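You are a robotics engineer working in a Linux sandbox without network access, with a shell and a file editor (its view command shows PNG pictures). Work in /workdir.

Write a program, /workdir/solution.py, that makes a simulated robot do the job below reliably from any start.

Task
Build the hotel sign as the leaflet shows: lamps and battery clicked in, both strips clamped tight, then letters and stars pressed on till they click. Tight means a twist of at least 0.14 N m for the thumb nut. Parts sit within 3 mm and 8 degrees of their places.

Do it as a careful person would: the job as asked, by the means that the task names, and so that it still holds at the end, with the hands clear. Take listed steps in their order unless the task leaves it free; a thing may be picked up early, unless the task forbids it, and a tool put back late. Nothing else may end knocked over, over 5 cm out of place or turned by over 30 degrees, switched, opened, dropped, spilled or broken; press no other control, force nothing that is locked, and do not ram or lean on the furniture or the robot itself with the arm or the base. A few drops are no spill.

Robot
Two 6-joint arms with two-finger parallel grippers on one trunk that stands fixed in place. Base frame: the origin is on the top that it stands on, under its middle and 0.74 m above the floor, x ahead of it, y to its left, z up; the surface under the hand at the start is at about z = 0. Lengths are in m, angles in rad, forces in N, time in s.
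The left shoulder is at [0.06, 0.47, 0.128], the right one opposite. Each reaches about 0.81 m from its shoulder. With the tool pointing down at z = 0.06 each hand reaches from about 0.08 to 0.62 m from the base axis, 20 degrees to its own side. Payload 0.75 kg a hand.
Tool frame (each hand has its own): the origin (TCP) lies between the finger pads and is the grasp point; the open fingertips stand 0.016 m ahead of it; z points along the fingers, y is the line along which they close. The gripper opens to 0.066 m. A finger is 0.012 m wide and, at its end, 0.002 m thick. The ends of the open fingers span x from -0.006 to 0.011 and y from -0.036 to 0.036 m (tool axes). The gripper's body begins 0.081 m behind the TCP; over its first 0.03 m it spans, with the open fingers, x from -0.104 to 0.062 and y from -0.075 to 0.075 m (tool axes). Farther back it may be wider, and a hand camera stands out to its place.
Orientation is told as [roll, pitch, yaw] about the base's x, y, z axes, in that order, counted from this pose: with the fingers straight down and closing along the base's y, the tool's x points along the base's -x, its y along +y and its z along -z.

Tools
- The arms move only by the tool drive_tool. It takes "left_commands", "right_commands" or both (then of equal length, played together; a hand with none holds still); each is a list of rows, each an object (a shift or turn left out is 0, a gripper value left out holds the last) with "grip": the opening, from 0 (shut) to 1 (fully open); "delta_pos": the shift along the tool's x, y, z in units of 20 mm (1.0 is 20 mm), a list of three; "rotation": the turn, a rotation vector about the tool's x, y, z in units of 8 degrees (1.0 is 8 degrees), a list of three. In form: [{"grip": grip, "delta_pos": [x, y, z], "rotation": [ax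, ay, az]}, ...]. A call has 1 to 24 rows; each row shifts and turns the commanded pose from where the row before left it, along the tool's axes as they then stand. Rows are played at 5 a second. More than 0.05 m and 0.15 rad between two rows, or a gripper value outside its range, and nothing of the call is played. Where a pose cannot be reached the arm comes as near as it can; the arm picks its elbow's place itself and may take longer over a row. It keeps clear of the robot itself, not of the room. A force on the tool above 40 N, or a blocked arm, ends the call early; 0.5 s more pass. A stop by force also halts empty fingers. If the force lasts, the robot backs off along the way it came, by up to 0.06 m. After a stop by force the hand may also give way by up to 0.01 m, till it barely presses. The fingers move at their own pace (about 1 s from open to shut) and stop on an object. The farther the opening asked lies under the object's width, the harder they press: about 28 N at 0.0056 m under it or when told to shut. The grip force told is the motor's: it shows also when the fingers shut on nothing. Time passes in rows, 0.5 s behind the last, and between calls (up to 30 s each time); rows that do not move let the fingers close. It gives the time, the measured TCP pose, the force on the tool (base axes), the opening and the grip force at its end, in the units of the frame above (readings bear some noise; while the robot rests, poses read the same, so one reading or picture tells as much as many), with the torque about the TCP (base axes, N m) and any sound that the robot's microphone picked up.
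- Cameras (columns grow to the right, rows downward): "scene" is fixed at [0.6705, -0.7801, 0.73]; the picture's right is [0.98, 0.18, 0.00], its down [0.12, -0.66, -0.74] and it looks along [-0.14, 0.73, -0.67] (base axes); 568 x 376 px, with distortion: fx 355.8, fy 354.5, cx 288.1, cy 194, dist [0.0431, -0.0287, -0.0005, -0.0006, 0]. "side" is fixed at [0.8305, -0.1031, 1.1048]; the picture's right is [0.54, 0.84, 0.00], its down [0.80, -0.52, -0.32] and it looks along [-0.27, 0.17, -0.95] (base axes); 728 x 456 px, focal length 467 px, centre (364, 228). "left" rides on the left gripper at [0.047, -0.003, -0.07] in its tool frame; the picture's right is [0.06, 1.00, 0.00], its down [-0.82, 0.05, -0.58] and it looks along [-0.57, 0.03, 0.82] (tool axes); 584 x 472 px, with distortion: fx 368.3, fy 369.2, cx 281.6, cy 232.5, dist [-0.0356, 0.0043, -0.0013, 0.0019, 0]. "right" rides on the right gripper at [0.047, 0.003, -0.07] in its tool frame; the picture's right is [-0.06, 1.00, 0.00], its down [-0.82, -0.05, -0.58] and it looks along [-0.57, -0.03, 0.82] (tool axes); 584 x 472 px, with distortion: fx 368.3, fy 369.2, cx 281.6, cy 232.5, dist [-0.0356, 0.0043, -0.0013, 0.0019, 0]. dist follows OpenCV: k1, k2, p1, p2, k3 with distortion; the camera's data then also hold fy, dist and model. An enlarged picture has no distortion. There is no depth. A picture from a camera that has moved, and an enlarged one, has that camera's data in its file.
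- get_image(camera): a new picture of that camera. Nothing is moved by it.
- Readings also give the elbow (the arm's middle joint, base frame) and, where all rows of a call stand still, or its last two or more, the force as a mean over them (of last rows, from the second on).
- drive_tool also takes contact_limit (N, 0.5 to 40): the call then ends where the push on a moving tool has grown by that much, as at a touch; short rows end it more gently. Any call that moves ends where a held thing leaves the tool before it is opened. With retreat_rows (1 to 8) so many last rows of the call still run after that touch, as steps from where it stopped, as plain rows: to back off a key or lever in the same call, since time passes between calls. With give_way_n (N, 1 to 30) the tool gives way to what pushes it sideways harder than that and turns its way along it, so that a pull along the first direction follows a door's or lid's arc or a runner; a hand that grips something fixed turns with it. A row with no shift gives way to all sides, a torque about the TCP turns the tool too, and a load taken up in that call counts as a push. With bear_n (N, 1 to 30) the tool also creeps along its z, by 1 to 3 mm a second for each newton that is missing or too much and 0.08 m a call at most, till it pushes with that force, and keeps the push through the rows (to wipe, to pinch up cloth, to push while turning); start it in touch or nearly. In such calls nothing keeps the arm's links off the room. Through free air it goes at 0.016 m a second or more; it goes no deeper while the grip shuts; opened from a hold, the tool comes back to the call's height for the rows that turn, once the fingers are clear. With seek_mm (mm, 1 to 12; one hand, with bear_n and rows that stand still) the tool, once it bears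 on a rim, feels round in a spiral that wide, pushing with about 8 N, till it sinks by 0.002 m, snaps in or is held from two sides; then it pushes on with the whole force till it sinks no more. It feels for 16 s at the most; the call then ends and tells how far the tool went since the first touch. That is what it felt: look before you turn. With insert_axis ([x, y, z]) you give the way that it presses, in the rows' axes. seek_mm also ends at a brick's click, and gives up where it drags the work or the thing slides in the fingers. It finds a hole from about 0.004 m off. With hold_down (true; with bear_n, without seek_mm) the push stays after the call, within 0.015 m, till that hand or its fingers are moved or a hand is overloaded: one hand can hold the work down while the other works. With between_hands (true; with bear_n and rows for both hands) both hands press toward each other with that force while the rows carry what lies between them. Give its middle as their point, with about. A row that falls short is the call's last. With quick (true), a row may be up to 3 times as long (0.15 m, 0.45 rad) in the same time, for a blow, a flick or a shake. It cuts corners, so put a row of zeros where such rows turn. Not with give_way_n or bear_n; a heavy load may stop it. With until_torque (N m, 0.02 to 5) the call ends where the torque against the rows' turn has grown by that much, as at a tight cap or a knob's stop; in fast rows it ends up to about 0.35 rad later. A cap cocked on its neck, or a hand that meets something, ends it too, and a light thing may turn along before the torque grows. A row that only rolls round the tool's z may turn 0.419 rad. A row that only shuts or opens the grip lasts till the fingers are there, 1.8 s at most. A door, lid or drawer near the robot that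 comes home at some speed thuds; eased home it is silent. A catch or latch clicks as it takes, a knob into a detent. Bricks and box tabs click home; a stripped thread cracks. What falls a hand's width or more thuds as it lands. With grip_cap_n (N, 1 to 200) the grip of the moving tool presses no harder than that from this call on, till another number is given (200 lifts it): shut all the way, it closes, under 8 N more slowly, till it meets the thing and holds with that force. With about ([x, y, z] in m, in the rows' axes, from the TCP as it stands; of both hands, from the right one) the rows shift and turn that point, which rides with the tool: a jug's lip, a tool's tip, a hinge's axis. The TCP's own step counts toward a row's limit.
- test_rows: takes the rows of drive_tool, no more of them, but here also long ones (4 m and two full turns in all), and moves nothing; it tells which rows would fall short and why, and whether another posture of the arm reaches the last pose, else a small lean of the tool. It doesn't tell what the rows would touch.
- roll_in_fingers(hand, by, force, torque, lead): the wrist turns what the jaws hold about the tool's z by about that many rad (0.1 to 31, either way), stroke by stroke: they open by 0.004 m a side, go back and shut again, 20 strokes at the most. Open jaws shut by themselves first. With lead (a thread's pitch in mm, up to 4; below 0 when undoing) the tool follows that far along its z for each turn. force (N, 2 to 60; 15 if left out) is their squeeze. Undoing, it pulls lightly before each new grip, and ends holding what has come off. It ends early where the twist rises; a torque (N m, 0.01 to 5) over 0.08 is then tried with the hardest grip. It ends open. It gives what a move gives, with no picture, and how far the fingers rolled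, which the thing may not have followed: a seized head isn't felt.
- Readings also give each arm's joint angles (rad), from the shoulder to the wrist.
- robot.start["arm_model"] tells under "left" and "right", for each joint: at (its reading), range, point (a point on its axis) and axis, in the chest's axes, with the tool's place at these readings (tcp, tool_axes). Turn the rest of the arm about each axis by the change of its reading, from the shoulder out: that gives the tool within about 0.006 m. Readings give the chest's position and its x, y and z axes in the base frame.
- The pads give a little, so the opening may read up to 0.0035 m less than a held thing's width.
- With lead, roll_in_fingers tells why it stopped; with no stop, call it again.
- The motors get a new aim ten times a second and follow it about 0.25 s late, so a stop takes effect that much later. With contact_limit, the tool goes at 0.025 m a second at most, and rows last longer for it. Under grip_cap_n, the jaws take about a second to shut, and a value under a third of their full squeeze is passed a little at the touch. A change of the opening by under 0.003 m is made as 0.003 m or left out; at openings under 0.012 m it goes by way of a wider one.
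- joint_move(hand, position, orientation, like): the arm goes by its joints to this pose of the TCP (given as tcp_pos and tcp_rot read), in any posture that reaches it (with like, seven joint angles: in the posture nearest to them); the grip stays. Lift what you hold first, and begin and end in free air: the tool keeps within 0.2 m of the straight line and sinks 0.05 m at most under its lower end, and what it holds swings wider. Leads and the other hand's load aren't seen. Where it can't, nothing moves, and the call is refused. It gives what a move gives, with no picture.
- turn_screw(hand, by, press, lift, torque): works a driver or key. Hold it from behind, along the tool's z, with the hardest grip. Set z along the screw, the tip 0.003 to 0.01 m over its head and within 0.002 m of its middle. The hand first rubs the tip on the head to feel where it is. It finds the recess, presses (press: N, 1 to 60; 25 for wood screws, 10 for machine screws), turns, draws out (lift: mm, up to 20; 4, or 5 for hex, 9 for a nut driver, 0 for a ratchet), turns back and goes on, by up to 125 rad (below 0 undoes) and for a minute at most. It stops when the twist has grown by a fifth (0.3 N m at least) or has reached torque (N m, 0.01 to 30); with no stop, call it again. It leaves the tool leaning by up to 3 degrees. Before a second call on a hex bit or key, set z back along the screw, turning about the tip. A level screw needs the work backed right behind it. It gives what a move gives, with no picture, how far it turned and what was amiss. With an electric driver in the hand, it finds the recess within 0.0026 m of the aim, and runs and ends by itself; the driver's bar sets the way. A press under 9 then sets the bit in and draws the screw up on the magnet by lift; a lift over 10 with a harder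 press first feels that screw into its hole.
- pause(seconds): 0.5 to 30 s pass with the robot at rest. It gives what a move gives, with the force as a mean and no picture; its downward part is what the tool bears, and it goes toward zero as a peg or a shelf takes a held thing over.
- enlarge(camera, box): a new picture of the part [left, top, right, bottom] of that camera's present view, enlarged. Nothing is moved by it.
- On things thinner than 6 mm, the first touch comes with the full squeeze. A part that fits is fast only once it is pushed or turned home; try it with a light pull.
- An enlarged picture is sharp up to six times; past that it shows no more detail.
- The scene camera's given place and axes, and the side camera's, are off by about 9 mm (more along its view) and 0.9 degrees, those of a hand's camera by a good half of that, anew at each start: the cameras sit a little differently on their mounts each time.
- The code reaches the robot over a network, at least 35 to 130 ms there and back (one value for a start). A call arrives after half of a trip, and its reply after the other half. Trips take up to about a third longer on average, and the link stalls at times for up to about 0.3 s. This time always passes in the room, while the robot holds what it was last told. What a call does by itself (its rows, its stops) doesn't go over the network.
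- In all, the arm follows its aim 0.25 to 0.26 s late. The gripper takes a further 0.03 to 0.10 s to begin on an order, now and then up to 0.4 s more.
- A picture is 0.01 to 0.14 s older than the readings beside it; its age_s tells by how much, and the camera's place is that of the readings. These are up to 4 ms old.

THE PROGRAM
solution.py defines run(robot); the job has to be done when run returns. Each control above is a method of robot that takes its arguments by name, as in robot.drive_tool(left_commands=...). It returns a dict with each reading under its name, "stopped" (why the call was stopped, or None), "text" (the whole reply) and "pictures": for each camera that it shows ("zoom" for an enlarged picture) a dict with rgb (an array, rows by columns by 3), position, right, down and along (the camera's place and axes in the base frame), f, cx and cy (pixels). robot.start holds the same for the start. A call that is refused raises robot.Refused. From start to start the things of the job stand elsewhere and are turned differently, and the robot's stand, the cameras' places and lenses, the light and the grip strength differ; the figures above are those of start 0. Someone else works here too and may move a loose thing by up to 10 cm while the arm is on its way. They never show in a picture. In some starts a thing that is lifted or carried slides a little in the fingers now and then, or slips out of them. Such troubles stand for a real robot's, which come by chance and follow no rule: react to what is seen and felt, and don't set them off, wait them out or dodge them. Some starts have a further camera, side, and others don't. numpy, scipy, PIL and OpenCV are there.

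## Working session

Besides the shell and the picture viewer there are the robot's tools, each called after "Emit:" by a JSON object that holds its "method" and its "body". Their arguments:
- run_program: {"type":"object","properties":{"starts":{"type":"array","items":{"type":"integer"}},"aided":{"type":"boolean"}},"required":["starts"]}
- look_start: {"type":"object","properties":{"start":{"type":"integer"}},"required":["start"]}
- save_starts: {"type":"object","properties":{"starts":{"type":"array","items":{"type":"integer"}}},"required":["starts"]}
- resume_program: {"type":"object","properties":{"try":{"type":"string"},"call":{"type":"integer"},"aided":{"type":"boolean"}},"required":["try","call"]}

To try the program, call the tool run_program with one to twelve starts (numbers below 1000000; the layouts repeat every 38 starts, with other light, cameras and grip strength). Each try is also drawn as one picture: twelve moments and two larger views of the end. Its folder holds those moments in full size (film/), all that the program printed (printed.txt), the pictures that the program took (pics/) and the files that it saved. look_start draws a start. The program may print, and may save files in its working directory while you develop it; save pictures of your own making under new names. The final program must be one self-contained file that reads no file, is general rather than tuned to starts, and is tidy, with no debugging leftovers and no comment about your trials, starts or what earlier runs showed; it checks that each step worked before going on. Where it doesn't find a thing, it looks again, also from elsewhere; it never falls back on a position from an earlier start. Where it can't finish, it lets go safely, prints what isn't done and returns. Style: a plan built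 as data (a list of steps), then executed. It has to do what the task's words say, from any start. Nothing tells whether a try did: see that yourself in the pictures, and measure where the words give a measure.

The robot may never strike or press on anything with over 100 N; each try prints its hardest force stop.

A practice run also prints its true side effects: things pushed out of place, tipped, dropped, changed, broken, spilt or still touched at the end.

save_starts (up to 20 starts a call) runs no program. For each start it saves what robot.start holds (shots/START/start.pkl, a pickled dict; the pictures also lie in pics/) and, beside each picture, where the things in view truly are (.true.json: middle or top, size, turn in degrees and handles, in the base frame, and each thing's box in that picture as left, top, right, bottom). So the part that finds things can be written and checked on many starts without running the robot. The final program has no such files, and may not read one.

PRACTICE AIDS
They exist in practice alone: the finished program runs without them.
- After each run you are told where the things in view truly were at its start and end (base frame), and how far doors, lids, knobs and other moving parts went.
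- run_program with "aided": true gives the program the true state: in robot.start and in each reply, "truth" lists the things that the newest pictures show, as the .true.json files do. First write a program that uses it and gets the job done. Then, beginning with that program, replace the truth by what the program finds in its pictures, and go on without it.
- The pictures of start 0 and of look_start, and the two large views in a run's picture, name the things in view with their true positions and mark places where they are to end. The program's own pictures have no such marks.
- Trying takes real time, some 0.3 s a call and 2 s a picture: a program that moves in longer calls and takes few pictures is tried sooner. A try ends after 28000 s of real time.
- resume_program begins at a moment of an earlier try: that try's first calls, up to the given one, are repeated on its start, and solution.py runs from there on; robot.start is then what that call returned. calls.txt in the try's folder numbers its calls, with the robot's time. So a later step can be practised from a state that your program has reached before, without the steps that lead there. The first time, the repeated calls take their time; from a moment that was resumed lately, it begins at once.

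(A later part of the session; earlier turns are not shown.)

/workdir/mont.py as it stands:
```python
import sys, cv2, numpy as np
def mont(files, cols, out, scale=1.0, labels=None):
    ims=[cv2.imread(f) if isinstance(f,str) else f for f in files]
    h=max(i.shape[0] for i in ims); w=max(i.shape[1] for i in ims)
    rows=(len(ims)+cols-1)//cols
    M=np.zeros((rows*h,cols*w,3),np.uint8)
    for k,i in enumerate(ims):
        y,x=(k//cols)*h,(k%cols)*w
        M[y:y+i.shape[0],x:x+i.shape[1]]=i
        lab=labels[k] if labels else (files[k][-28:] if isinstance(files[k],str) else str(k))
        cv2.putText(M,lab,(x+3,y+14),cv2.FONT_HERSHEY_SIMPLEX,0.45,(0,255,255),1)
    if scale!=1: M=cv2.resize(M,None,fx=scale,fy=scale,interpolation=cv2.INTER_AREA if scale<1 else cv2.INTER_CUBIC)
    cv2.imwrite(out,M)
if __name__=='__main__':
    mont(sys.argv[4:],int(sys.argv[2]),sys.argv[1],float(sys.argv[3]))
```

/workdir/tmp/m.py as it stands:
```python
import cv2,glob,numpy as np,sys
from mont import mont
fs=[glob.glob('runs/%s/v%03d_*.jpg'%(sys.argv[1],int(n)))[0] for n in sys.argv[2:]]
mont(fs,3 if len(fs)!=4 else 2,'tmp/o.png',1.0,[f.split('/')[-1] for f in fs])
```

```bash
cd /workdir && awk '/STEP 8/{f=1} f' runs/035_start49/log.txt | grep -v '^     ' | cut -c1-200 | head -120
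```

```text
STEP 8 lay on the letter strip call 222 t 271.2 cpu 65 MB 241
  route letter strip [ 532 -289   17 -180    0] ('right', 'lean', 22, 'open', 65, 'tip', [-1, 0, -2], 'elbow 1.53')
  thing 0.99 [ 531.7 -291.3   16.8 -179.8    0.4] change [ 0.5  2.4  0.2 -0.2  0.2 -0.1] v074
  thing 0.97 [ 531.5 -292.7   17.1 -180.     0.1] change [ 0.2  1.4  0.3  0.2 -0.2 -0.2] v075
  load 0.92 K [ 3.8 -0.  12.3] v076
  onward 0.4 ([388, 49, 22, -93, 0], 'SEAT', 'lean', 21, 'elbow 0.85') tip [-1.3  0.  -2.9] firm [0.]
  sight 0.93 rel [19.8  1.6 85.7  0.2  0.5  0.4] K [ 3.8 -0.  12.4] case 0.86 [423.2  47.1  -0.3 -93.3   0.3] v077
  sight 0.92 rel [ 1.4 -1.9 30.3 -0.1 -0.3 -0.2] K [ 3.8 -0.  12.4] case 0.80 [423.8  46.1  -0.4 -93.3   0.2] v078
  sight 0.92 rel [ 0.2 -0.3 18.8 -0.5 -0.8 -0.3] K [ 3.8 -0.  12.4] case 0.77 [423.7  46.4  -0.9 -93.2   0.6] v079
  sight 0.93 rel [ 0.7 -0.1 17.  -0.1 -0.2  0.1] K [ 3.8 -0.  12.3] case 0.76 [424.2  45.7  -0.4 -93.5   0.1] v080
  sight 0.93 rel [-0.2 -0.6 18.4 -0.5 -0.7 -0.1] K [ 3.8 -0.  12.4] case 0.78 [424.7  46.   -0.7 -93.3   0.6] v081
  sight 0.92 rel [-0.8  0.6 17.4 -0.  -0.6  0.2] K [ 3.8 -0.  12.3] case 0.78 [424.4  45.7  -0.7 -93.3   0.7] v082
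  sight 0.92 rel [ 0.4  0.3  9.5 -0.4 -2.9  0.5] K [ 3.8 -0.  12.3] case 0.74 [424.5  45.7  -0.3 -93.4   0.4] v083
  sight 0.92 rel [ 0.4  0.3  9.5 -0.5 -2.9  0.5] K [ 3.8 -0.  12.3] case 0.74 [424.4  45.5  -0.4 -93.5   0.3] v084
  sight 0.92 rel [-0.8  2.4 20.6  0.3 -2.7  0.3] K [ 3.8 -0.  12.3] case 0.75 [423.8  45.5  -0.2 -93.2   0.5] v085
  sight 0.92 rel [ 3.3  2.1 28.6  0.4  0.4 -0.1] K [ 3.8 -0.  12.3] case 0.79 [423.2  45.3   0.  -93.5   0.4] v086
  sight 0.91 rel [ 1.3 -1.5 19.4 -0.9 -1.1 -0.4] K [ 3.8 -0.  12.3] case 0.79 [423.6  45.7  -1.  -93.1   0.8] v087
  sight 0.91 rel [-1.9  1.3 19.8  0.5 -0.2  0.3] K [ 3.8 -0.  12.3] case 0.77 [422.9  45.5  -0.3 -93.2   0.5] v088
  sight 0.91 rel [-0.5  1.1 21.1  0.  -0.9 -0.1] K [ 3.8 -0.  12.3] case 0.78 [423.2  45.7  -0.9 -93.1   0.8] v089
  sight 0.92 rel [-0.5  1.1 21.1  0.1 -0.4  0. ] K [ 3.8 -0.  12.3] case 0.77 [423.   45.5   0.  -93.3   0.3] v090
  sight 0.91 rel [-0.7  1.1 22.   0.  -0.3  0.1] K [ 3.8 -0.  12.3] case 0.77 [422.9  45.4  -0.  -93.3   0.2] v091
  sight 0.91 rel [-1.6  1.2 22.8 -0.  -0.9 -0.2] K [ 3.8 -0.  12.3] case 0.76 [422.9  45.2  -0.2 -93.    0.8] v092
  sight 0.91 rel [ 0.2 -0.8 22.2 -0.3 -0.8  0.7] K [ 3.8 -0.  12.3] case 0.80 [422.5  45.   -0.2 -93.3   0.2] v093
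  sight 0.92 rel [ 0.  -2.2 10.3 -0.9  2.   0.6] K [ 3.9 -0.  12.3] case 0.76 [423.2  45.1  -0.6 -93.2   0.4] v094
  sight 0.92 rel [ 0.  -2.2 10.3 -0.8  2.   0.6] K [ 3.9 -0.  12.3] case 0.76 [423.1  45.   -0.5 -93.2   0.4] v095
  sight 0.92 rel [-0.1 -1.8 17.2 -0.5  2.1  0.4] K [ 3.9 -0.  12.3] case 0.80 [422.5  45.   -0.4 -93.2   0.4] v096
  sight 0.93 rel [ 2.5  0.5 25.2  0.2  0.6  0.4] K [ 3.9 -0.  12.3] case 0.78 [421.5  44.1   0.3 -93.6   0.7] v097
  sight 0.92 rel [ 0.9 -2.  17.8 -0.4 -1.2 -0.2] K [ 3.9 -0.  12.3] case 0.76 [422.5  44.5  -0.4 -93.3   0.2] v098
  sight 0.92 rel [-0.6  0.4 19.4  0.4 -1.1  0. ] K [ 3.9 -0.  12.3] case 0.77 [422.8  44.3  -0.7 -93.4   0.4] v099
  sight 0.92 rel [-1.3  1.2 15.1  0.5 -0.7  0.1] K [ 3.9 -0.  12.2] case 0.75 [422.5  43.9   0.  -93.5   0.1] v100
  sight 0.92 rel [-1.4  1.2 15.2  0.5 -0.8  0.1] K [ 3.9 -0.  12.2] case 0.75 [422.5  43.8  -0.1 -93.4   0.1] v101
  sight 0.93 rel [-2.9  1.9 21.9  1.  -0.8  0.1] K [ 3.9 -0.  12.2] case 0.74 [422.   43.5  -0.  -93.2   0.6] v102
  sight 0.92 rel [ 0.2  2.4 20.5  1.3 -0.   0.3] K [ 3.9 -0.  12.2] case 0.75 [421.7  44.1   0.3 -93.8   0.7] v103
  sight 0.92 rel [-1.2  2.3 22.5  1.1  0.4  0.1] K [ 3.9 -0.  12.2] case 0.75 [422.3  44.8   0.1 -93.9   0.6] v104
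  sight 0.92 rel [-1.6  1.1 14.8  0.2 -0.6 -0.2] K [ 3.9 -0.  12.1] case 0.75 [422.5  45.   -0.2 -93.5   0.2] v105
  sight 0.92 rel [-1.5  1.  14.9  0.2 -0.4 -0.2] K [ 3.9 -0.1 12.1] case 0.75 [422.5  45.   -0.2 -93.6   0.2] v106
  sight 0.92 rel [-2.9  1.8 18.7  0.5 -0.5 -0.5] K [ 3.9 -0.  12.1] case 0.75 [422.   44.7  -0.6 -93.3   0.5] v107
  sight 0.92 rel [ 0.3 -1.  17.3 -0.2 -0.7  0.1] K [ 3.9 -0.  12.2] case 0.75 [422.5  44.9  -0.2 -93.5   0.2] v108
  sight 0.92 rel [-0.4 -1.1 18.  -0.1 -0.9  0. ] K [ 3.9 -0.  12.1] case 0.75 [422.5  44.5  -0.7 -93.4   0.4] v109
  sight 0.93 rel [-1.2  0.3 14.3 -0.1 -0.6 -0.1] K [ 3.9 -0.  12.1] case 0.77 [422.5  44.2  -0.1 -93.5   0.1] v110
  sight 0.92 rel [-1.5  0.2 14.8 -0.3 -0.9 -0.2] K [ 3.9 -0.  12.1] case 0.76 [422.6  44.1  -0.5 -93.3   0.5] v111
  sight 0.93 rel [-2.1  0.3 19.8  0.2 -0.3  0.1] K [ 3.9 -0.  12.1] case 0.76 [421.9  44.5  -0.3 -93.5   0.1] v112
  sight 0.92 rel [-2.3  1.6 20.9  0.6 -0.2  0.2] K [ 3.9 -0.  12.1] case 0.73 [421.6  44.4   0.3 -93.5   0. ] v113
  sight 0.92 rel [-2.6  1.2 21.1  0.5 -0.2 -0.2] K [ 3.9 -0.  12.1] case 0.73 [422.   44.    0.  -93.5   0.1] v114
  sight 0.91 rel [-2.   0.7 21.1  0.5 -0.4  0.2] K [ 3.9 -0.  12.1] case 0.74 [421.9  43.9  -0.1 -93.5   0.1] v115
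  sight 0.92 rel [-1.2  2.2 20.9  0.8 -0.6 -0.1] K [ 3.9 -0.  12.1] case 0.74 [421.8  43.8  -0.1 -93.5   0. ] v116
  sight 0.92 rel [-1.2  2.1 20.3  1.1  0.2  0.2] K [ 3.9 -0.  12.1] case 0.74 [422.3  44.4   0.4 -93.9   0.6] v117
  sight 0.92 rel [-3.5  0.7 22.6  0.3 -0.9 -0.6] K [ 3.9 -0.  12.1] case 0.76 [422.7  44.1  -0.6 -93.4   0.8] v118
  sight 0.93 rel [-3.7  0.7 15.6  0.  -1.1 -0.6] K [ 3.9 -0.  12. ] case 0.78 [422.4  44.    0.1 -93.3   0.5] v119
  sight 0.92 rel [-3.7  0.7 15.7 -0.1 -1.1 -0.6] K [ 3.9 -0.  12. ] case 0.77 [422.2  43.6  -0.1 -93.3   0.4] v120
  sight 0.92 rel [-3.8  0.9 18.8 -0.1 -1.4 -0.7] K [ 3.9 -0.  12. ] case 0.75 [422.   43.6  -0.7 -93.2   0.8] v121
  sight 0.92 rel [ 3.1  0.2 29.6  0.2  0.6  0.1] K [ 3.9 -0.  12. ] case 0.78 [421.5  43.5   0.2 -93.5   0. ] v122
  sight 0.92 rel [ 3.2 -0.5 18.9 -0.1 -0.4  0.1] K [ 3.9 -0.  12. ] case 0.77 [421.7  43.6   0.1 -93.5   0.1] v123
  sight 0.92 rel [-0.3  1.  21.7  0.2  0.8  0.2] K [ 3.9 -0.  12. ] case 0.75 [421.8  43.5  -0.2 -93.6   0.2] v124
  sight 0.92 rel [-0.5  1.2 22.1  0.2  0.9 -0.1] K [ 3.9 -0.  12. ] case 0.76 [421.9  43.5  -0.2 -93.6   0.2] v125
  sight 0.92 rel [-0.1 -1.2 22.3 -0.4  0.5  0.3] K [ 3.9 -0.  12. ] case 0.77 [421.9  43.5  -0.3 -93.5   0.1] v126
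  sight 0.91 rel [-0.   0.5 23.1 -0.2  0.1 -0.2] K [ 3.9 -0.  12. ] case 0.76 [422.   43.7  -0.4 -93.4   0.4] v127
  sight 0.92 rel [ 0.2 -1.6 17.2 -0.3  0.4  0.3] K [ 3.9 -0.  12. ] case 0.77 [422.2  44.   -0.1 -93.4   0.5] v128
  sight 0.92 rel [-0.4 -0.2 16.7 -0.1  0.4 -0.3] K [ 3.9 -0.  12. ] case 0.77 [421.8  43.5  -0.2 -93.4   0.5] v129
  sight 0.92 rel [ 0.2 -1.2  9.4 -0.4  0.3 -0.3] K [ 3.9 -0.  12. ] case 0.75 [421.7  43.2  -0.2 -93.5   0.2] v130
  sight 0.92 rel [-1.  -0.6  9.7  0.1  0.1 -0.2] K [ 3.9 -0.  12. ] case 0.76 [421.5  43.4  -0.5 -93.3   0.2] v131
  sight 0.92 rel [-1.1  0.  12.2  0.5  0.1 -0.5] K [ 3.9 -0.  12. ] case 0.77 [422.   43.3   0.  -93.2   0.4] v132
  sight 0.92 rel [-0.1 -0.9 15.9  0.3  0.2  0.3] K [ 3.9 -0.  12. ] case 0.77 [421.7  43.    0.1 -93.4   0.2] v133
  sight 0.92 rel [-2.8  1.  18.5  0.8  0.6 -0.1] K [ 3.9 -0.  12. ] case 0.77 [421.5  42.9   0.4 -93.4   0.2] v134
  sight 0.92 rel [-2.4 -0.6 18.6  0.4  0.4  0.2] K [ 3.9 -0.  12. ] case 0.79 [421.7  43.    0.2 -93.4   0.1] v135
  sight 0.92 rel [-2.3 -0.6 18.6  0.3  0.4  0.2] K [ 3.9 -0.  12. ] case 0.79 [421.5  42.9   0.1 -93.4   0.1] v136
  sight 0.93 rel [-1.1 -0.7 18.4  0.2  0.2 -0.1] K [ 3.9 -0.  12. ] case 0.78 [421.7  42.9   0.  -93.4   0.1] v137
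  sight 0.91 rel [-1.6  0.1 18.7  0.6  0.2  0.3] K [ 3.9 -0.  12. ] case 0.76 [421.5  43.1   0.  -93.3   0.1] v138
  sight 0.92 rel [-1.4  0.4 15.6  0.1 -1.6  0.2] K [ 3.9 -0.1 11.9] case 0.76 [422.2  42.8   0.  -93.2   0.4] v139
  sight 0.92 rel [-1.5  0.5 15.6  0.2 -1.6  0.2] K [ 3.9 -0.1 11.9] case 0.77 [422.   42.5  -0.  -93.2   0.4] v140
  sight 0.92 rel [-1.1  1.2 16.2  0.5 -1.2  0.4] K [ 3.8 -0.  11.9] case 0.76 [421.1  43.   -0.3 -93.3   0.1] v141
  sight 0.91 rel [ 2.7 -1.6 28.4  0.1 -1.   0.3] K [ 3.9 -0.  11.9] case 0.77 [421.7  42.6  -0.  -93.2   0.2] v142
  sight 0.91 rel [ 1.9  1.  16.3  0.  -0.4  0.1] K [ 3.9 -0.  11.9] case 0.79 [421.5  42.5   0.1 -93.4   0.2] v143
  sight 0.91 rel [ 1.1  0.9 15.6  0.  -0.7  0.2] K [ 3.8 -0.  11.9] case 0.78 [421.4  42.7   0.1 -93.3   0.3] v144
  sight 0.92 rel [ 1.1  0.7 16.2 -0.2 -0.7 -0.1] K [ 3.8 -0.  11.9] case 0.79 [421.5  43.3   0.2 -93.3   0.2] v145
  sight 0.93 rel [-1.8  2.  19.   0.4 -0.5  0.1] K [ 3.8 -0.  12. ] case 0.75 [421.2  42.9   0.3 -93.2   0.3] v146
  sight 0.91 rel [ 0.8  1.1 19.  -0.2 -0.6  0.1] K [ 3.8 -0.  11.9] case 0.78 [421.7  43.4   0.  -93.4   0.3] v147
  sight 0.91 rel [-0.5  1.7 20.  -0.1 -0.5 -0.1] K [ 3.8 -0.  11.9] case 0.76 [421.7  43.1   0.2 -93.3   0.2] v148
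  sight 0.91 rel [-1.   1.7 20.2 -0.  -0.7 -0.2] K [ 3.8 -0.  11.9] case 0.76 [421.6  43.2   0.1 -93.3   0.2] v149
  sight 0.92 rel [ 0.4 -0.9  8.8 -1.2 -0.9 -0.1] K [ 3.8 -0.  11.9] case 0.74 [421.9  43.   -0.4 -93.3   0.2] v150
  sight 0.92 rel [-0.5 -0.5  9.7 -0.  -0.  -0.1] K [ 3.8 -0.  11.9] case 0.76 [422.   43.4  -0.3 -93.3   0.1] v151
  sight 0.92 rel [ 0.2 -0.6  9.9  0.2  0.4  0. ] K [ 3.9 -0.  11.9] case 0.77 [422.   43.3   0.3 -93.5   0.2] v152
  sight 0.92 rel [-0.3 -0.5 17.4 -0.  -0.1  0.3] K [ 3.9 -0.  11.9] case 0.78 [421.6  43.2   0.3 -93.4   0.2] v153
  sight 0.92 rel [-0.2  1.  18.3  0.3 -0.5 -0.1] K [ 3.9 -0.  11.9] case 0.76 [421.7  42.9  -0.1 -93.3   0.1] v154
  sight 0.92 rel [-0.8  0.8 18.6  0.2 -0.6 -0.2] K [ 3.9 -0.  11.9] case 0.77 [421.8  42.9  -0.1 -93.2   0.3] v155
  sight 0.92 rel [-0.8  0.7 19.   0.2 -0.6  0.1] K [ 3.9 -0.  11.9] case 0.76 [421.9  42.7  -0.2 -93.2   0.3] v156
  sight 0.92 rel [ 0.2 -1.1  9.8 -0.6 -1.1 -0.3] K [ 3.9 -0.  11.9] case 0.75 [421.9  42.5  -0.4 -93.2   0.2] v157
  sight 0.92 rel [ 0.1 -1.1  9.7 -0.6 -1.1 -0.3] K [ 3.9 -0.  11.9] case 0.75 [421.8  42.4  -0.2 -93.2   0.2] v158
  sight 0.92 rel [-0.5  0.  17.6  0.1 -0.   0.1] K [ 3.9 -0.  11.9] case 0.78 [421.5  42.2   0.2 -93.4   0.3] v159
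!!! TROUBLE in enter the letter strip doesn't go on v160
  onward 1.7 ([300, -420, 5, 80, 0], 'REST', 'lean', 22, 'elbow 2.13') tip [-1.5  0.  -3.3] firm [0.]
   case 0.80 [421.7  46.4   0.  -92.9   0. ] err [ 2.4 -0.1 -0.  -5.3  1.4  1.3] v161
  confirm letter strip False 0.19 [ 307.1 -418.8    0.    80.6    0. ] v162
  find {'letter strip': 1} letter strip [ 286 -409   15   68   10]
  shots v163
  confirm letter strip True 0.93 [ 284.8 -409.9   13.7   68.1    5. ] v164
  route letter strip [ 285 -410   14   68    5] ('right', 'lean', 25, 'open', 65, 'tip', [-1, 0, -2], 'elbow 2.11')
  thing 0.82 [ 288.5 -414.3   17.5   67.6    4.9] change [-2.9 -5.3  3.3  0.7  0.7 -0.5] v165
  thing 0.86 [ 291.  -412.4   18.1   67.8    9.2] change [ 2.7 -1.6  0.7 -5.   0.2  0.1] v166
  load 0.92 K [ 2.7 -0.4 12. ] v167
  onward 4.7 ([421, 37, 27, -63, 0], 'REST', 'lean', 23, 'elbow 0.68') tip [-2.5  0.8 -2.7] firm [inf]
  route letter strip [419  33  22 -64   0] ('left', 'lean', -15, 'open', 65, 'tip', [1, 0, 1], 'elbow 1.03')
!!! TROUBLE in see_thing the letter strip isn't where it was v168
   case 0.30 None err [ 1.8 -0.  -0.1 -5.4  1.5  1.2] v169
   case 0.12 None err [ 1.8 -0.  -0.1 -5.4  1.5  1.2] v170
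   case 0.11 None err [ 1.8 -0.  -0.1 -5.4  1.5  1.2] v171
   case 0.17 None err [-0.5  0.1 -0.6  1.4  1.9  2.1] v172
   case 0.14 None err [-0.5  0.1 -0.6  1.4  1.9  2.1] v173
   case 0.09 None err [-0.5  0.1 -0.6  1.4  1.9  2.1] v174
!!! TROUBLE in recover the case can't be made out v175
   case 0.20 None err [ 1.8 -0.  -0.1 -5.4  1.5  1.2] v176
   case 0.12 None err [ 1.8 -0.  -0.1 -5.4  1.5  1.2] v177
   case 0.16 None err [ 1.8 -0.  -0.1 -5.4  1.5  1.2] v178
   case 0.20 None err [-0.5  0.1 -0.6  1.4  1.9  2.1] v179
   case 0.21 None err [-0.5  0.1 -0.6  1.4  1.9  2.1] v180
   case 0.14 None err [-0.5  0.1 -0.6  1.4  1.9  2.1] v181
!!! TROUBLE in recover the case can't be made out v182
   case 0.14 None err [ 1.8 -0.  -0.1 -5.4  1.5  1.2] v183
   case 0.12 None err [ 1.8 -0.  -0.1 -5.4  1.5  1.2] v184
   case 0.11 None err [ 1.8 -0.  -0.1 -5.4  1.5  1.2] v185
```

View /workdir/runs/035_start49/film.png

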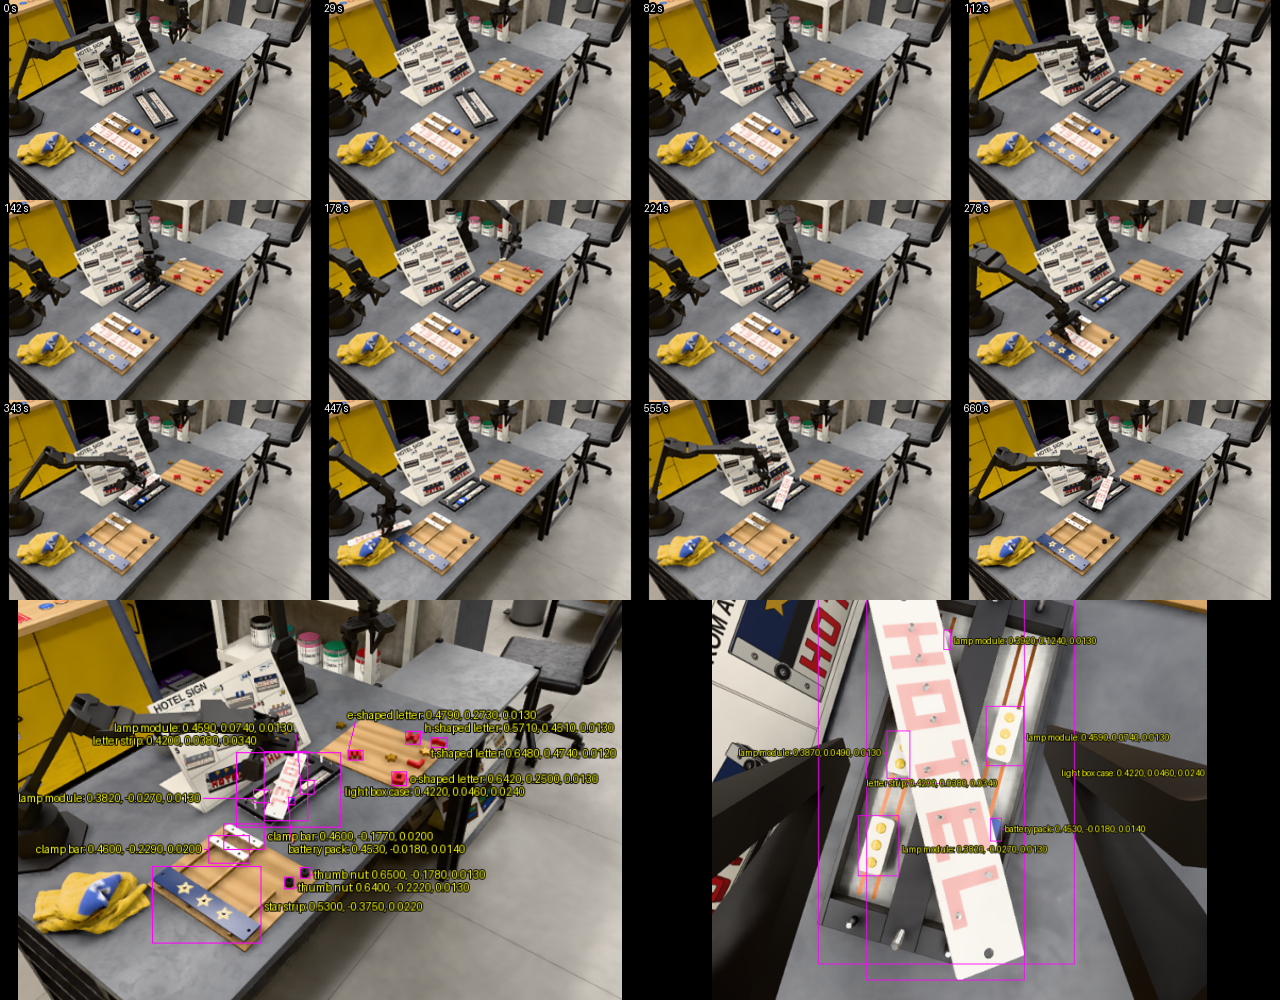

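```bash
cd /workdir && awk '/STEP 8/{f=1} f' runs/035_start49/log.txt | cut -c1-215 | sed -n '1,60p'; echo ...;  awk '/v128/{f=1} f' runs/035_start49/log.txt | cut -c1-215 | sed -n '1,12p'; echo ...; awk '/v149/{f=1} f' runs/035_start49/log.txt | cut -c1-215 | sed -n '1,60p'
```

```text
STEP 8 lay on the letter strip call 222 t 271.2 cpu 65 MB 241
  route letter strip [ 532 -289   17 -180    0] ('right', 'lean', 22, 'open', 65, 'tip', [-1, 0, -2], 'elbow 1.53')
     r jump #223 t 273.6 tip [ 516.7 -287.3   86.4] dq [-474 -602 1026  -39 -643 -419] lag [ -4 -41   3   2  -4  -3] F [ 9.4  4.9 -0.7] Mz -0.05 w 65.9 0.2  
  thing 0.99 [ 531.7 -291.3   16.8 -179.8    0.4] change [ 0.5  2.4  0.2 -0.2  0.2 -0.1] v074
     r glide #225 t 274.9 tip [ 533.3 -292.8   44.1] dq [ -30   93   14   -9 -120    0] lag [ 2 -4  4 -7 -9 11] F [0.6 2.  3.6] Mz -0.04 w 65.9 0.0  
  thing 0.97 [ 531.5 -292.7   17.1 -180.     0.1] change [ 0.2  1.4  0.3  0.2 -0.2 -0.2] v075
     r glide #227 t 276.1 tip [ 533.3 -293.4   15.4] dq [  0  48  32 -27 -77  39] lag [ 5 -4  0 -5  2  3] F [ 1.8 -0.2  2.8] Mz -0.07 w 65.9 0.0  
     r grip #228 t 277.6 tip [ 532.7 -293.    14.5] dq [ 3  2  0 -7  2  3] lag [ 2 -6  0  2  0  0] F [-0.1 -0.7  3.7] Mz 0.06 w 49.0 32.8  
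     r glide #229 t 279.2 tip [ 506.8 -294.1  113.6] dq [  23 -218  -30   52  239  -59] lag [  5 -41 -17  -2   6   6] F [ 0.1 -0.1 -6.3] Mz 0.05 w 49.0 33.0  
  load 0.92 K [ 3.8 -0.  12.3] v076
  onward 0.4 ([388, 49, 22, -93, 0], 'SEAT', 'lean', 21, 'elbow 0.85') tip [-1.3  0.  -2.9] firm [0.]
     r jump #231 t 280.3 tip [ 506.4 -293.8  145.7] dq [  2 -66  -2  -2   4   1] lag [ -2 -41  -2   2  -4  -1] F [ 7.4  4.  -1.4] Mz 0.0 w 49.0 32.5  
     r jump #234 t 290.1 tip [388.4  31.3 149.7] dq [ 461  431 -673  438  253 5067] lag [  2  -3 -23   4  10   5] F [ -8.4 -11.2  -4.2] Mz -0.04 w 49.0 32.7  
     r jump #235 t 291.0 tip [387.9  32.3 104.9] dq [ 0 80 -9  4  7  0] lag [  2  -3 -14   0   3   5] F [-5.1 -5.9 -0.3] Mz 0.03 w 49.0 32.4  
  sight 0.93 rel [19.8  1.6 85.7  0.2  0.5  0.4] K [ 3.8 -0.  12.4] case 0.86 [423.2  47.1  -0.3 -93.3   0.3] v077
     r glide #237 t 292.9 tip [387.2  47.8  48.3] dq [ 24 106  -7  -7 -88  16] lag [  1  -5 -19   2  -1  -2] F [ -8.4 -10.2  -1.2] Mz 0.04 w 49.0 33.0  
  sight 0.92 rel [ 1.4 -1.9 30.3 -0.1 -0.3 -0.2] K [ 3.8 -0.  12.4] case 0.80 [423.8  46.1  -0.4 -93.3   0.2] v078
     r glide #239 t 294.3 tip [388.3  49.2  36.4] dq [ -2  18  10   7 -28 -11] lag [-3 -7 -1  3 -2 -6] F [0.7 2.  2.9] Mz 0.05 w 49.0 33.4  
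  sight 0.92 rel [ 0.2 -0.3 18.8 -0.5 -0.8 -0.3] K [ 3.8 -0.  12.4] case 0.77 [423.7  46.4  -0.9 -93.2   0.6] v079
     r inch #241 t 295.8 tip [389.2  48.3  35.1] dq [-2  2  2  0 -3 -7] lag [  2 -30  -3   3  -6  -5] F [-2.6 -2.5 -2.4] Mz -0.08 w 49.0 32.6  
  sight 0.93 rel [ 0.7 -0.1 17.  -0.1 -0.2  0.1] K [ 3.8 -0.  12.3] case 0.76 [424.2  45.7  -0.4 -93.5   0.1] v080
     r inch #243 t 297.4 tip [389.1  49.2  36.5] dq [ 0  0 -2  3  0  0] lag [  0 -28  -1   2 -10  -4] F [-0.6 -0.4 -0.3] Mz 0.02 w 49.0 32.7  
  sight 0.93 rel [-0.2 -0.6 18.4 -0.5 -0.7 -0.1] K [ 3.8 -0.  12.4] case 0.78 [424.7  46.   -0.7 -93.3   0.6] v081
     r inch #245 t 299.0 tip [390.1  49.5  34.9] dq [  0   0   7  -2 -14  -8] lag [  0 -28  -8  -3   3   1] F [ 2.8  4.3 -0.2] Mz 0.0 w 49.0 32.5  
  sight 0.92 rel [-0.8  0.6 17.4 -0.  -0.6  0.2] K [ 3.8 -0.  12.3] case 0.78 [424.4  45.7  -0.7 -93.3   0.7] v082
     r sink #247 t 300.6 tip [389.9  48.7  28.5] dq [ 0 15 -7 -3  5 -2] lag [ 0  0 -1  0 -2  3] F [ -7.  -10.2   4.1] Mz 0.08 w 49.0 32.8  
  sight 0.92 rel [ 0.4  0.3  9.5 -0.4 -2.9  0.5] K [ 3.8 -0.  12.3] case 0.74 [424.5  45.7  -0.3 -93.4   0.4] v083
  sight 0.92 rel [ 0.4  0.3  9.5 -0.5 -2.9  0.5] K [ 3.8 -0.  12.3] case 0.74 [424.4  45.5  -0.4 -93.5   0.3] v084
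     r sink #250 t 303.0 tip [391.3  49.2  39.1] dq [  0 -17  -3  -5   4   2] lag [  0 -55   2   5  -6   1] F [ 8.9 11.7 -2.5] Mz 0.05 w 49.0 33.0  
  sight 0.92 rel [-0.8  2.4 20.6  0.3 -2.7  0.3] K [ 3.8 -0.  12.3] case 0.75 [423.8  45.5  -0.2 -93.2   0.5] v085
     r glide #252 t 304.4 tip [390.2  45.8  48.3] dq [-10 -47  68  35 -49 -21] lag [ -1 -54   0  10  -2  -9] F [ 9.5 12.7 -0.3] Mz 0.08 w 49.0 32.8  
  sight 0.92 rel [ 3.3  2.1 28.6  0.4  0.4 -0.1] K [ 3.8 -0.  12.3] case 0.79 [423.2  45.3   0.  -93.5   0.4] v086
     r glide #254 t 305.7 tip [386.9  47.4  36.9] dq [ 5 19  0  5 -5  1] lag [  3  -2 -23   5   3   7] F [ -7.5 -10.8  -1.4] Mz -0.01 w 49.0 32.8  
  sight 0.91 rel [ 1.3 -1.5 19.4 -0.9 -1.1 -0.4] K [ 3.8 -0.  12.3] case 0.79 [423.6  45.7  -1.  -93.1   0.8] v087
     r inch #256 t 307.3 tip [389.5  50.4  38.2] dq [  0   4  -7   0 -13 -15] lag [  0 -32 -16  -3  -1   3] F [ 0.7  1.6 -1.5] Mz 0.07 w 49.0 32.6  
  sight 0.91 rel [-1.9  1.3 19.8  0.5 -0.2  0.3] K [ 3.8 -0.  12.3] case 0.77 [422.9  45.5  -0.3 -93.2   0.5] v088
     r inch #258 t 308.8 tip [389.3  49.   38.6] dq [ 0  0 -2 -5  9 10] lag [  0 -28 -14   2   3   4] F [-4.7 -6.1 -2.7] Mz -0.03 w 49.0 32.7  
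  sight 0.91 rel [-0.5  1.1 21.1  0.  -0.9 -0.1] K [ 3.8 -0.  12.3] case 0.78 [423.2  45.7  -0.9 -93.1   0.8] v089
     r inch #260 t 310.3 tip [389.4  49.4  40.8] dq [ 0 -2 -1  1  0  0] lag [  0 -26 -13   7   3  -6] F [-3.1 -5.5 -2.9] Mz 0.0 w 49.0 32.5  
  sight 0.92 rel [-0.5  1.1 21.1  0.1 -0.4  0. ] K [ 3.8 -0.  12.3] case 0.77 [423.   45.5   0.  -93.3   0.3] v090
     r inch #262 t 311.7 tip [389.2  49.5  41.3] dq [ 0  0 -4  0  4  0] lag [  0 -28  -9   7   0  -6] F [-5.3 -7.8 -3.1] Mz -0.02 w 49.0 32.7  
  sight 0.91 rel [-0.7  1.1 22.   0.  -0.3  0.1] K [ 3.8 -0.  12.3] case 0.77 [422.9  45.4  -0.  -93.3   0.2] v091
     r inch #264 t 313.2 tip [389.4  49.8  41.7] dq [ 0  0 -2  0  0  0] lag [  0 -28  -7   7   1  -5] F [-3.6 -5.5 -2.8] Mz 0.01 w 49.0 32.7  
  sight 0.91 rel [-1.6  1.2 22.8 -0.  -0.9 -0.2] K [ 3.8 -0.  12.3] case 0.76 [422.9  45.2  -0.2 -93.    0.8] v092
     r inch #266 t 314.7 tip [386.8  48.2  41.1] dq [  0   0   0   4  12 -10] lag [  0 -28  -7   3  -5   2] F [-4.3 -6.2 -2.9] Mz -0.04 w 49.0 33.0  
  sight 0.91 rel [ 0.2 -0.8 22.2 -0.3 -0.8  0.7] K [ 3.8 -0.  12.3] case 0.80 [422.5  45.   -0.2 -93.3   0.2] v093
     r sink #268 t 316.5 tip [386.1  48.4  28.5] dq [ 0 22  0  5 -9 -4] lag [ 0  3 -7 -2  4  6] F [ 1.  -1.2  8.5] Mz 0.08 w 49.0 33.1  
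  sight 0.92 rel [ 0.  -2.2 10.3 -0.9  2.   0.6] K [ 3.9 -0.  12.3] case 0.76 [423.2  45.1  -0.6 -93.2   0.4] v094
  sight 0.92 rel [ 0.  -2.2 10.3 -0.8  2.   0.6] K [ 3.9 -0.  12.3] case 0.76 [423.1  45.   -0.5 -93.2   0.4] v095
     r sink #271 t 318.6 tip [385.8  48.3  35.4] dq [  2 -12   0  -7   5   7] lag [ -2 -59  -7   5  -1  -1] F [ 0.7  1.3 -4.4] Mz -0.1 w 49.0 32.9  
  sight 0.92 rel [-0.1 -1.8 17.2 -0.5  2.1  0.4] K [ 3.9 -0.  12.3] case 0.80 [422.5  45.   -0.4 -93.2   0.4] v096
     r glide #273 t 320.1 tip [387.1  45.2  45.4] dq [  5   9 -62 -44  81  44] lag [  4 -10 -18  -5   8   6] F [ -8.8 -11.8  -1.5] Mz -0.03 w 49.0 32.4  
  sight 0.93 rel [ 2.5  0.5 25.2  0.2  0.6  0.4] K [ 3.9 -0.  12.3] case 0.78 [421.5  44.1   0.3 -93.6   0.7] v097
     r glide #275 t 321.5 tip [385.5  46.8  35.9] dq [  7  21 -14 -12   7  17] lag [  0  -8 -18   2   8   2] F [ -8.4 -11.6  -1.1] Mz 0.0 w 49.0 33.1  
  sight 0.92 rel [ 0.9 -2.  17.8 -0.4 -1.2 -0.2] K [ 3.9 -0.  12.3] case 0.76 [422.5  44.5  -0.4 -93.3   0.2] v098
     r inch #277 t 323.0 tip [388.3  47.9  36.7] dq [ 0  2 -4 -8 -9 -3] lag [  0 -32 -14   2  -3  -5] F [-1.2 -2.5 -2. ] Mz 0.02 w 49.0 32.6  
  sight 0.92 rel [-0.6  0.4 19.4  0.4 -1.1  0. ] K [ 3.9 -0.  12.3] case 0.77 [422.8  44.3  -0.7 -93.4   0.4] v099
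     r sink #279 t 324.8 tip [389.   48.5  34.3] dq [ 0  5  2  0 -9 -2] lag [  0  13 -16   2   6  -3] F [-6.1 -8.8  8. ] Mz -0.02 w 49.0 32.3  
  sight 0.92 rel [-1.3  1.2 15.1  0.5 -0.7  0.1] K [ 3.9 -0.  12.2] case 0.75 [422.5  43.9   0.  -93.5   0.1] v100
  sight 0.92 rel [-1.4  1.2 15.2  0.5 -0.8  0.1] K [ 3.9 -0.  12.2] case 0.75 [422.5  43.8  -0.1 -93.4   0.1] v101
...
  sight 0.92 rel [ 0.2 -1.6 17.2 -0.3  0.4  0.3] K [ 3.9 -0.  12. ] case 0.77 [422.2  44.   -0.1 -93.4   0.5] v128
     r inch #333 t 366.4 tip [386.9  47.2  35.3] dq [ 0  0  2 -4 -7 11] lag [  0 -27 -11  -7   1   2] F [4.2 7.4 1.3] Mz -0.05 w 49.0 32.6  
  sight 0.92 rel [-0.4 -0.2 16.7 -0.1  0.4 -0.3] K [ 3.9 -0.  12. ] case 0.77 [421.8  43.5  -0.2 -93.4   0.5] v129
     r sink #335 t 368.1 tip [385.6  46.6  27.8] dq [ 2 12  0 -3 -1  3] lag [ -2   2 -11  -4   2  -1] F [-6.7 -9.3  5.3] Mz 0.01 w 49.0 32.5  
  sight 0.92 rel [ 0.2 -1.2  9.4 -0.4  0.3 -0.3] K [ 3.9 -0.  12. ] case 0.75 [421.7  43.2  -0.2 -93.5   0.2] v130
     r glide #337 t 369.8 tip [386.   47.7  27.1] dq [ 2  4 -5 -5 -2 -2] lag [ 1  2 -7 -4 -9 -5] F [-10.5 -14.7   6.5] Mz -0.03 w 49.0 33.0  
  sight 0.92 rel [-1.  -0.6  9.7  0.1  0.1 -0.2] K [ 3.9 -0.  12. ] case 0.76 [421.5  43.4  -0.5 -93.3   0.2] v131
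     r sink #339 t 371.5 tip [387.6  47.8  31.5] dq [ 0 -6  0 -6 -2  6] lag [  1 -58  -7   2  -7 -11] F [ 7.1  8.7 -4.4] Mz -0.12 w 49.0 32.9  
  sight 0.92 rel [-1.1  0.  12.2  0.5  0.1 -0.5] K [ 3.9 -0.  12. ] case 0.77 [422.   43.3   0.  -93.2   0.4] v132
     r inch #341 t 373.0 tip [386.   46.6  34.8] dq [  0   0 -16  -1  28  -4] lag [  0 -26 -19  -1   3  -4] F [-4.8 -6.4 -3.5] Mz -0.09 w 49.0 32.9  
  sight 0.92 rel [-0.1 -0.9 15.9  0.3  0.2  0.3] K [ 3.9 -0.  12. ] case 0.77 [421.7  43.    0.1 -93.4   0.2] v133
     r inch #343 t 374.5 tip [387.9  49.1  38.2] dq [ 0  0 -9  0 -3  5] lag [  0 -26 -10   5  -5  -2] F [-0.8 -1.3 -1. ] Mz 0.04 w 49.0 33.0  
...
  sight 0.91 rel [-1.   1.7 20.2 -0.  -0.7 -0.2] K [ 3.8 -0.  11.9] case 0.76 [421.6  43.2   0.1 -93.3   0.2] v149
     r sink #374 t 398.5 tip [386.1  46.1  26.4] dq [ 0 23 -5  5  9  0] lag [ 0 -1 -8 -2  1 -5] F [-4.7 -6.   6.3] Mz -0.05 w 49.0 32.7  
  sight 0.92 rel [ 0.4 -0.9  8.8 -1.2 -0.9 -0.1] K [ 3.8 -0.  11.9] case 0.74 [421.9  43.   -0.4 -93.3   0.2] v150
     r glide #376 t 399.8 tip [386.7  47.5  27.7] dq [  3 -16  33  -2 -44  -9] lag [  1 -45   7  -2 -12  -7] F [ 8.1 10.6  2.3] Mz -0.05 w 49.0 33.3  
  sight 0.92 rel [-0.5 -0.5  9.7 -0.  -0.  -0.1] K [ 3.8 -0.  11.9] case 0.76 [422.   43.4  -0.3 -93.3   0.1] v151
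     r sink #378 t 401.5 tip [386.7  46.9  29.5] dq [ 0 -7  9 -1 -7 -1] lag [  1 -55  -2  -1  -5  -6] F [ 9.8 13.2 -3.2] Mz -0.1 w 49.0 32.6  
  sight 0.92 rel [ 0.2 -0.6  9.9  0.2  0.4  0. ] K [ 3.9 -0.  11.9] case 0.77 [422.   43.3   0.3 -93.5   0.2] v152
     r inch #380 t 403.0 tip [386.4  47.2  36.9] dq [  0   0 -30  -4  39   5] lag [  0 -25 -16  -6   3  10] F [-4.9 -7.9 -2.9] Mz -0.05 w 49.0 32.5  
  sight 0.92 rel [-0.3 -0.5 17.4 -0.  -0.1  0.3] K [ 3.9 -0.  11.9] case 0.78 [421.6  43.2   0.3 -93.4   0.2] v153
     r inch #382 t 404.4 tip [387.9  46.5  36.8] dq [ 0  0 -2 -9  0  7] lag [  0 -25 -14   3  -5   3] F [-2.5 -4.1 -1.6] Mz 0.08 w 49.0 33.1  
  sight 0.92 rel [-0.2  1.  18.3  0.3 -0.5 -0.1] K [ 3.9 -0.  11.9] case 0.76 [421.7  42.9  -0.1 -93.3   0.1] v154
     r inch #384 t 405.9 tip [387.9  47.   37.1] dq [ 0  0  0  2 -2  0] lag [  0 -25 -14   6   7  -5] F [ 1.5  1.2 -1.7] Mz 0.0 w 49.0 33.1  
  sight 0.92 rel [-0.8  0.8 18.6  0.2 -0.6 -0.2] K [ 3.9 -0.  11.9] case 0.77 [421.8  42.9  -0.1 -93.2   0.3] v155
     r inch #386 t 407.4 tip [387.8  46.9  37.2] dq [ 0  0  0  0  0 -5] lag [  0 -25 -14   5   8  -2] F [-1.1 -1.9 -2.8] Mz -0.02 w 49.0 33.0  
  sight 0.92 rel [-0.8  0.7 19.   0.2 -0.6  0.1] K [ 3.9 -0.  11.9] case 0.76 [421.9  42.7  -0.2 -93.2   0.3] v156
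     r sink #388 t 409.0 tip [386.   45.7  27.7] dq [ 0 16  0  4  2  5] lag [  0   4 -14   1   6  -7] F [-3.6 -6.5  6.7] Mz 0.03 w 49.0 33.3  
  sight 0.92 rel [ 0.2 -1.1  9.8 -0.6 -1.1 -0.3] K [ 3.9 -0.  11.9] case 0.75 [421.9  42.5  -0.4 -93.2   0.2] v157
  sight 0.92 rel [ 0.1 -1.1  9.7 -0.6 -1.1 -0.3] K [ 3.9 -0.  11.9] case 0.75 [421.8  42.4  -0.2 -93.2   0.2] v158
     r sink #391 t 411.1 tip [386.7  46.3  36.5] dq [  0 -14   0  -2   1  -4] lag [  0 -51 -14   3   5  -3] F [ 5.   7.  -4.3] Mz -0.06 w 49.0 32.8  
  sight 0.92 rel [-0.5  0.  17.6  0.1 -0.   0.1] K [ 3.9 -0.  11.9] case 0.78 [421.5  42.2   0.2 -93.4   0.3] v159
!!! TROUBLE in enter the letter strip doesn't go on v160
     r grip #393 t 412.5 tip [386.6  46.2  37.6] dq [ 0 -2  0  0  2  0] lag [  0 -49 -14   3   3  -3] F [ 5.   7.  -4.5] Mz -0.1 w 49.0 33.1  
     r glide #394 t 413.5 tip [385.3  40.1  67.4] dq [ -5 -35 -41  -9  93  16] lag [  0 -53 -10  -3   2   8] F [ 3.2  5.6 -4. ] Mz -0.03 w 49.0 32.5  
  onward 1.7 ([300, -420, 5, 80, 0], 'REST', 'lean', 22, 'elbow 2.13') tip [-1.5  0.  -3.3] firm [0.]
     r jump #395 t 414.8 tip [380.9  34.7 235.1] dq [   2 -279    1   -5    1    2] lag [ -2 -48  -5   5  -1  -2] F [ 3.9  4.9 -2.5] Mz 0.01 w 49.0 32.8  
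     r jump #398 t 421.8 tip [ 307.  -402.   153.2] dq [ -415  -810  1168  -511   157 -3252] lag [  1 -23   1  -4  -1   5] F [6.6 2.  0.7] Mz 0.06 w 49.0 32.8  
     r jump #399 t 422.9 tip [ 304.6 -403.8   85.2] dq [  0 272   2  -2   0   4] lag [ 1  5 -1 -2 -1  1] F [-0.9  1.3  2.5] Mz -0.03 w 49.0 33.0  
     r glide #400 t 424.2 tip [ 301.  -420.8   16.7] dq [ -41  137  127  -51 -235   50] lag [-4  6  5  1 -9  0] F [-0.5  2.  10. ] Mz 0.01 w 49.2 32.7  
     r glide #401 t 425.7 tip [ 303.5 -420.4   10.4] dq [  0  14   9 -12 -35   7] lag [ -4  32   9   2 -20  13] F [-6.1  2.2 34. ] Mz -0.04 w 49.0 33.1  
     r grip #402 t 426.5 tip [ 307.  -420.2    8.7] dq [ -3   8  -4  -7 -12   6] lag [  0 -23  -4   0   0   0] F [-5.2  1.7 31.7] Mz 0.12 w 59.7 0.0 stopped in row 1 (right hand): the force on the tool passed its li
     r glide #403 t 427.7 tip [ 306.7 -408.6   76. ] dq [  30 -141 -115   58  249  -74] lag [  9 -42 -13  -6   2   9] F [ 1.2  0.  -5.4] Mz 0.08 w 53.8 0.0  
     r jump #404 t 429.1 tip [ 368.7 -449.4  213.5] dq [-428  -61 -469  302  318  536] lag [ -6 -30 -18   6   6   1] F [ 0.7  0.6 -4.8] Mz 0.02 w 53.8 0.0  
     l jump #405 t 430.9 tip [397.5  99.9 144.5] dq [-774  747 -801   33  124  227] lag [ -1  -3 -20   1   6   6] F [-8.6 10.6 -4.6] Mz -0.02 w 29.1 0.1  
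     l grip #406 t 432.1 tip [398.5  99.5 145. ] dq [ 0  3 -7  2  2  5] lag [ -1  -6 -13  -1   4   1] F [-6.7  9.  -3.2] Mz 0.03 w 65.9 0.0  
   case 0.80 [421.7  46.4   0.  -92.9   0. ] err [ 2.4 -0.1 -0.  -5.3  1.4  1.3] v161
     l jump #408 t 434.4 tip [371.5 449.1 220.8] dq [ 779 -752  808  -30 -121 -222] lag [  5 -28   2  -4   0  -5] F [ 7.1 -2.4  3.1] Mz 0.02 w 65.9 0.1  
     r jump #409 t 435.8 tip [ 244.4 -471.1  152. ] dq [   0 -375  534  -51 -117 -461] lag [ -1 -19   4  -1  -3  -8] F [5.6 0.  2.2] Mz -0.08 w 53.8 0.1  
     r grip #410 t 436.8 tip [ 243.  -471.6  151.3] dq [ -2  -4   5   0   0 -10] lag [  1 -15  -1  -1  -3   2] F [6.3 0.8 2.4] Mz -0.03 w 65.7 0.1  
     r jump #412 t 438.2 tip [ 264.  -478.3  181.3] dq [  42   73 -145  -75   99 -209] lag [  6   4 -16  -7   5  -4] F [-4.5 -1.3 -3. ] Mz -0.01 w 65.7 0.0  
  confirm letter strip False 0.19 [ 307.1 -418.8    0.    80.6    0. ] v162
  find {'letter strip': 1} letter strip [ 286 -409   15   68   10]
  shots v163
     r jump #414 t 442.4 tip [ 246.4 -469.2  193.3] dq [ 63 -45  -5  -4  77  43] lag [  4 -24  -6   3   4   4] F [ 3.2 -1.1 -1.6] Mz 0.07 w 65.7 0.0  
  confirm letter strip True 0.93 [ 284.8 -409.9   13.7   68.1    5. ] v164
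  route letter strip [ 285 -410   14   68    5] ('right', 'lean', 25, 'open', 65, 'tip', [-1, 0, -2], 'elbow 2.11')
     r jump #416 t 444.1 tip [ 290.1 -392.2   94.7] dq [ 410  415   24 -155 -235  388] lag [ 8  3  3 -7 -6  8] F [0.8 1.3 2.9] Mz -0.07 w 65.7 0.1  
  thing 0.82 [ 288.5 -414.3   17.5   67.6    4.9] change [-2.9 -5.3  3.3  0.7  0.7 -0.5] v165
     r glide #418 t 445.4 tip [ 287.3 -414.6   44.7] dq [ -57   89  107  -35 -159    5] lag [-6  6  4 -5 -9  5] F [0.3 1.  2.4] Mz -0.08 w 65.7 0.1  
  thing 0.86 [ 291.  -412.4   18.1   67.8    9.2] change [ 2.7 -1.6  0.7 -5.   0.2  0.1] v166
     r glide #420 t 446.6 tip [ 290.2 -414.1   16.4] dq [ -2  81  21 -16 -93  42] lag [-1  2  4 -1 -8  0] F [ 1.  -0.3  4.2] Mz -0.08 w 65.7 0.0  
     r grip #421 t 448.3 tip [ 289.3 -414.5   15.1] dq [ 0  3  3  0 -3  2] lag [-1 -1  1 -1 -5 -2] F [0.3 0.4 4. ] Mz -0.03 w 49.0 33.0  
     r glide #422 t 449.9 tip [ 298.2 -388.1  113.5] dq [  56 -153 -216   53  345  -72] lag [  8 -31 -13   2  11   6] F [ 0.5 -0.1 -6.7] Mz 0.05 w 49.0 33.0  
  load 0.92 K [ 2.7 -0.4 12. ] v167
  onward 4.7 ([421, 37, 27, -63, 0], 'REST', 'lean', 23, 'elbow 0.68') tip [-2.5  0.8 -2.7] firm [inf]
     r jump #424 t 451.4 tip [ 297.5 -387.8  150.5] dq [   1 -150   -2    2    2    0] lag [ -1 -31  -2  -2  -2   0] F [ 6.8  2.9 -0.2] Mz -0.04 w 49.0 33.2  
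     r jump #425 t 454.4 tip [419.1  16.6 199.7] dq [  234   809 -1229   612  -181  2342] lag [  3 -11 -10  -2 -12   6] F [ -8.4 -11.1  -5.3] Mz 0.11 w 49.0 32.3  
     r jump #426 t 455.4 tip [423.5  20.8 104.1] dq [  2 161  -5  -7  -7   5] lag [  1 -12  -5   5  -5   1] F [-10.4 -11.7  -3.9] Mz -0.02 w 49.0 33.0  
     r glide #428 t 457.0 tip [414.3  33.4  28.9] dq [  30   75   94    4 -149   -8] lag [  2   0 -11   3   0  -3] F [2.5 2.8 3.6] Mz 0.08 w 49.0 32.9  
     r inch #429 t 458.0 tip [413.7  33.6  31.3] dq [ 0  0 -8  1 11  5] lag [  0 -22 -30   2   7   2] F [-5.6 -6.8 -4.3] Mz -0.05 w 49.0 32.9  
     r glide #430 t 459.2 tip [415.8  36.4  26.7] dq [  0   3  14   7 -35 -14] lag [ 0  7  4  0 -7 -5] F [ 3.6  2.8 11.9] Mz 0.04 w 49.0 32.4  
```

```bash
cd /workdir && python3 tmp/m.py 035_start49 83 131 151 158 162 168 && cat runs/035_start49/printed.txt | tail -30 && ls runs/035_start49/film
```

```text
lay on the letter strip: the letter strip doesn't go on
lay on the letter strip: the letter strip isn't where it was
lay on the letter strip: the case can't be made out
lay on the letter strip: the case can't be made out
lay on the letter strip: the case can't be made out
lay on the letter strip: the case can't be made out
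lay on the letter strip: the case can't be made out
lay on the letter strip: the case can't be made out
FAILED at 8 lay on the letter strip
00_0s.png
01_29s.png
02_82s.png
03_112s.png
04_142s.png
05_178s.png
06_224s.png
07_278s.png
08_343s.png
09_447s.png
10_555s.png
11_660s.png
```

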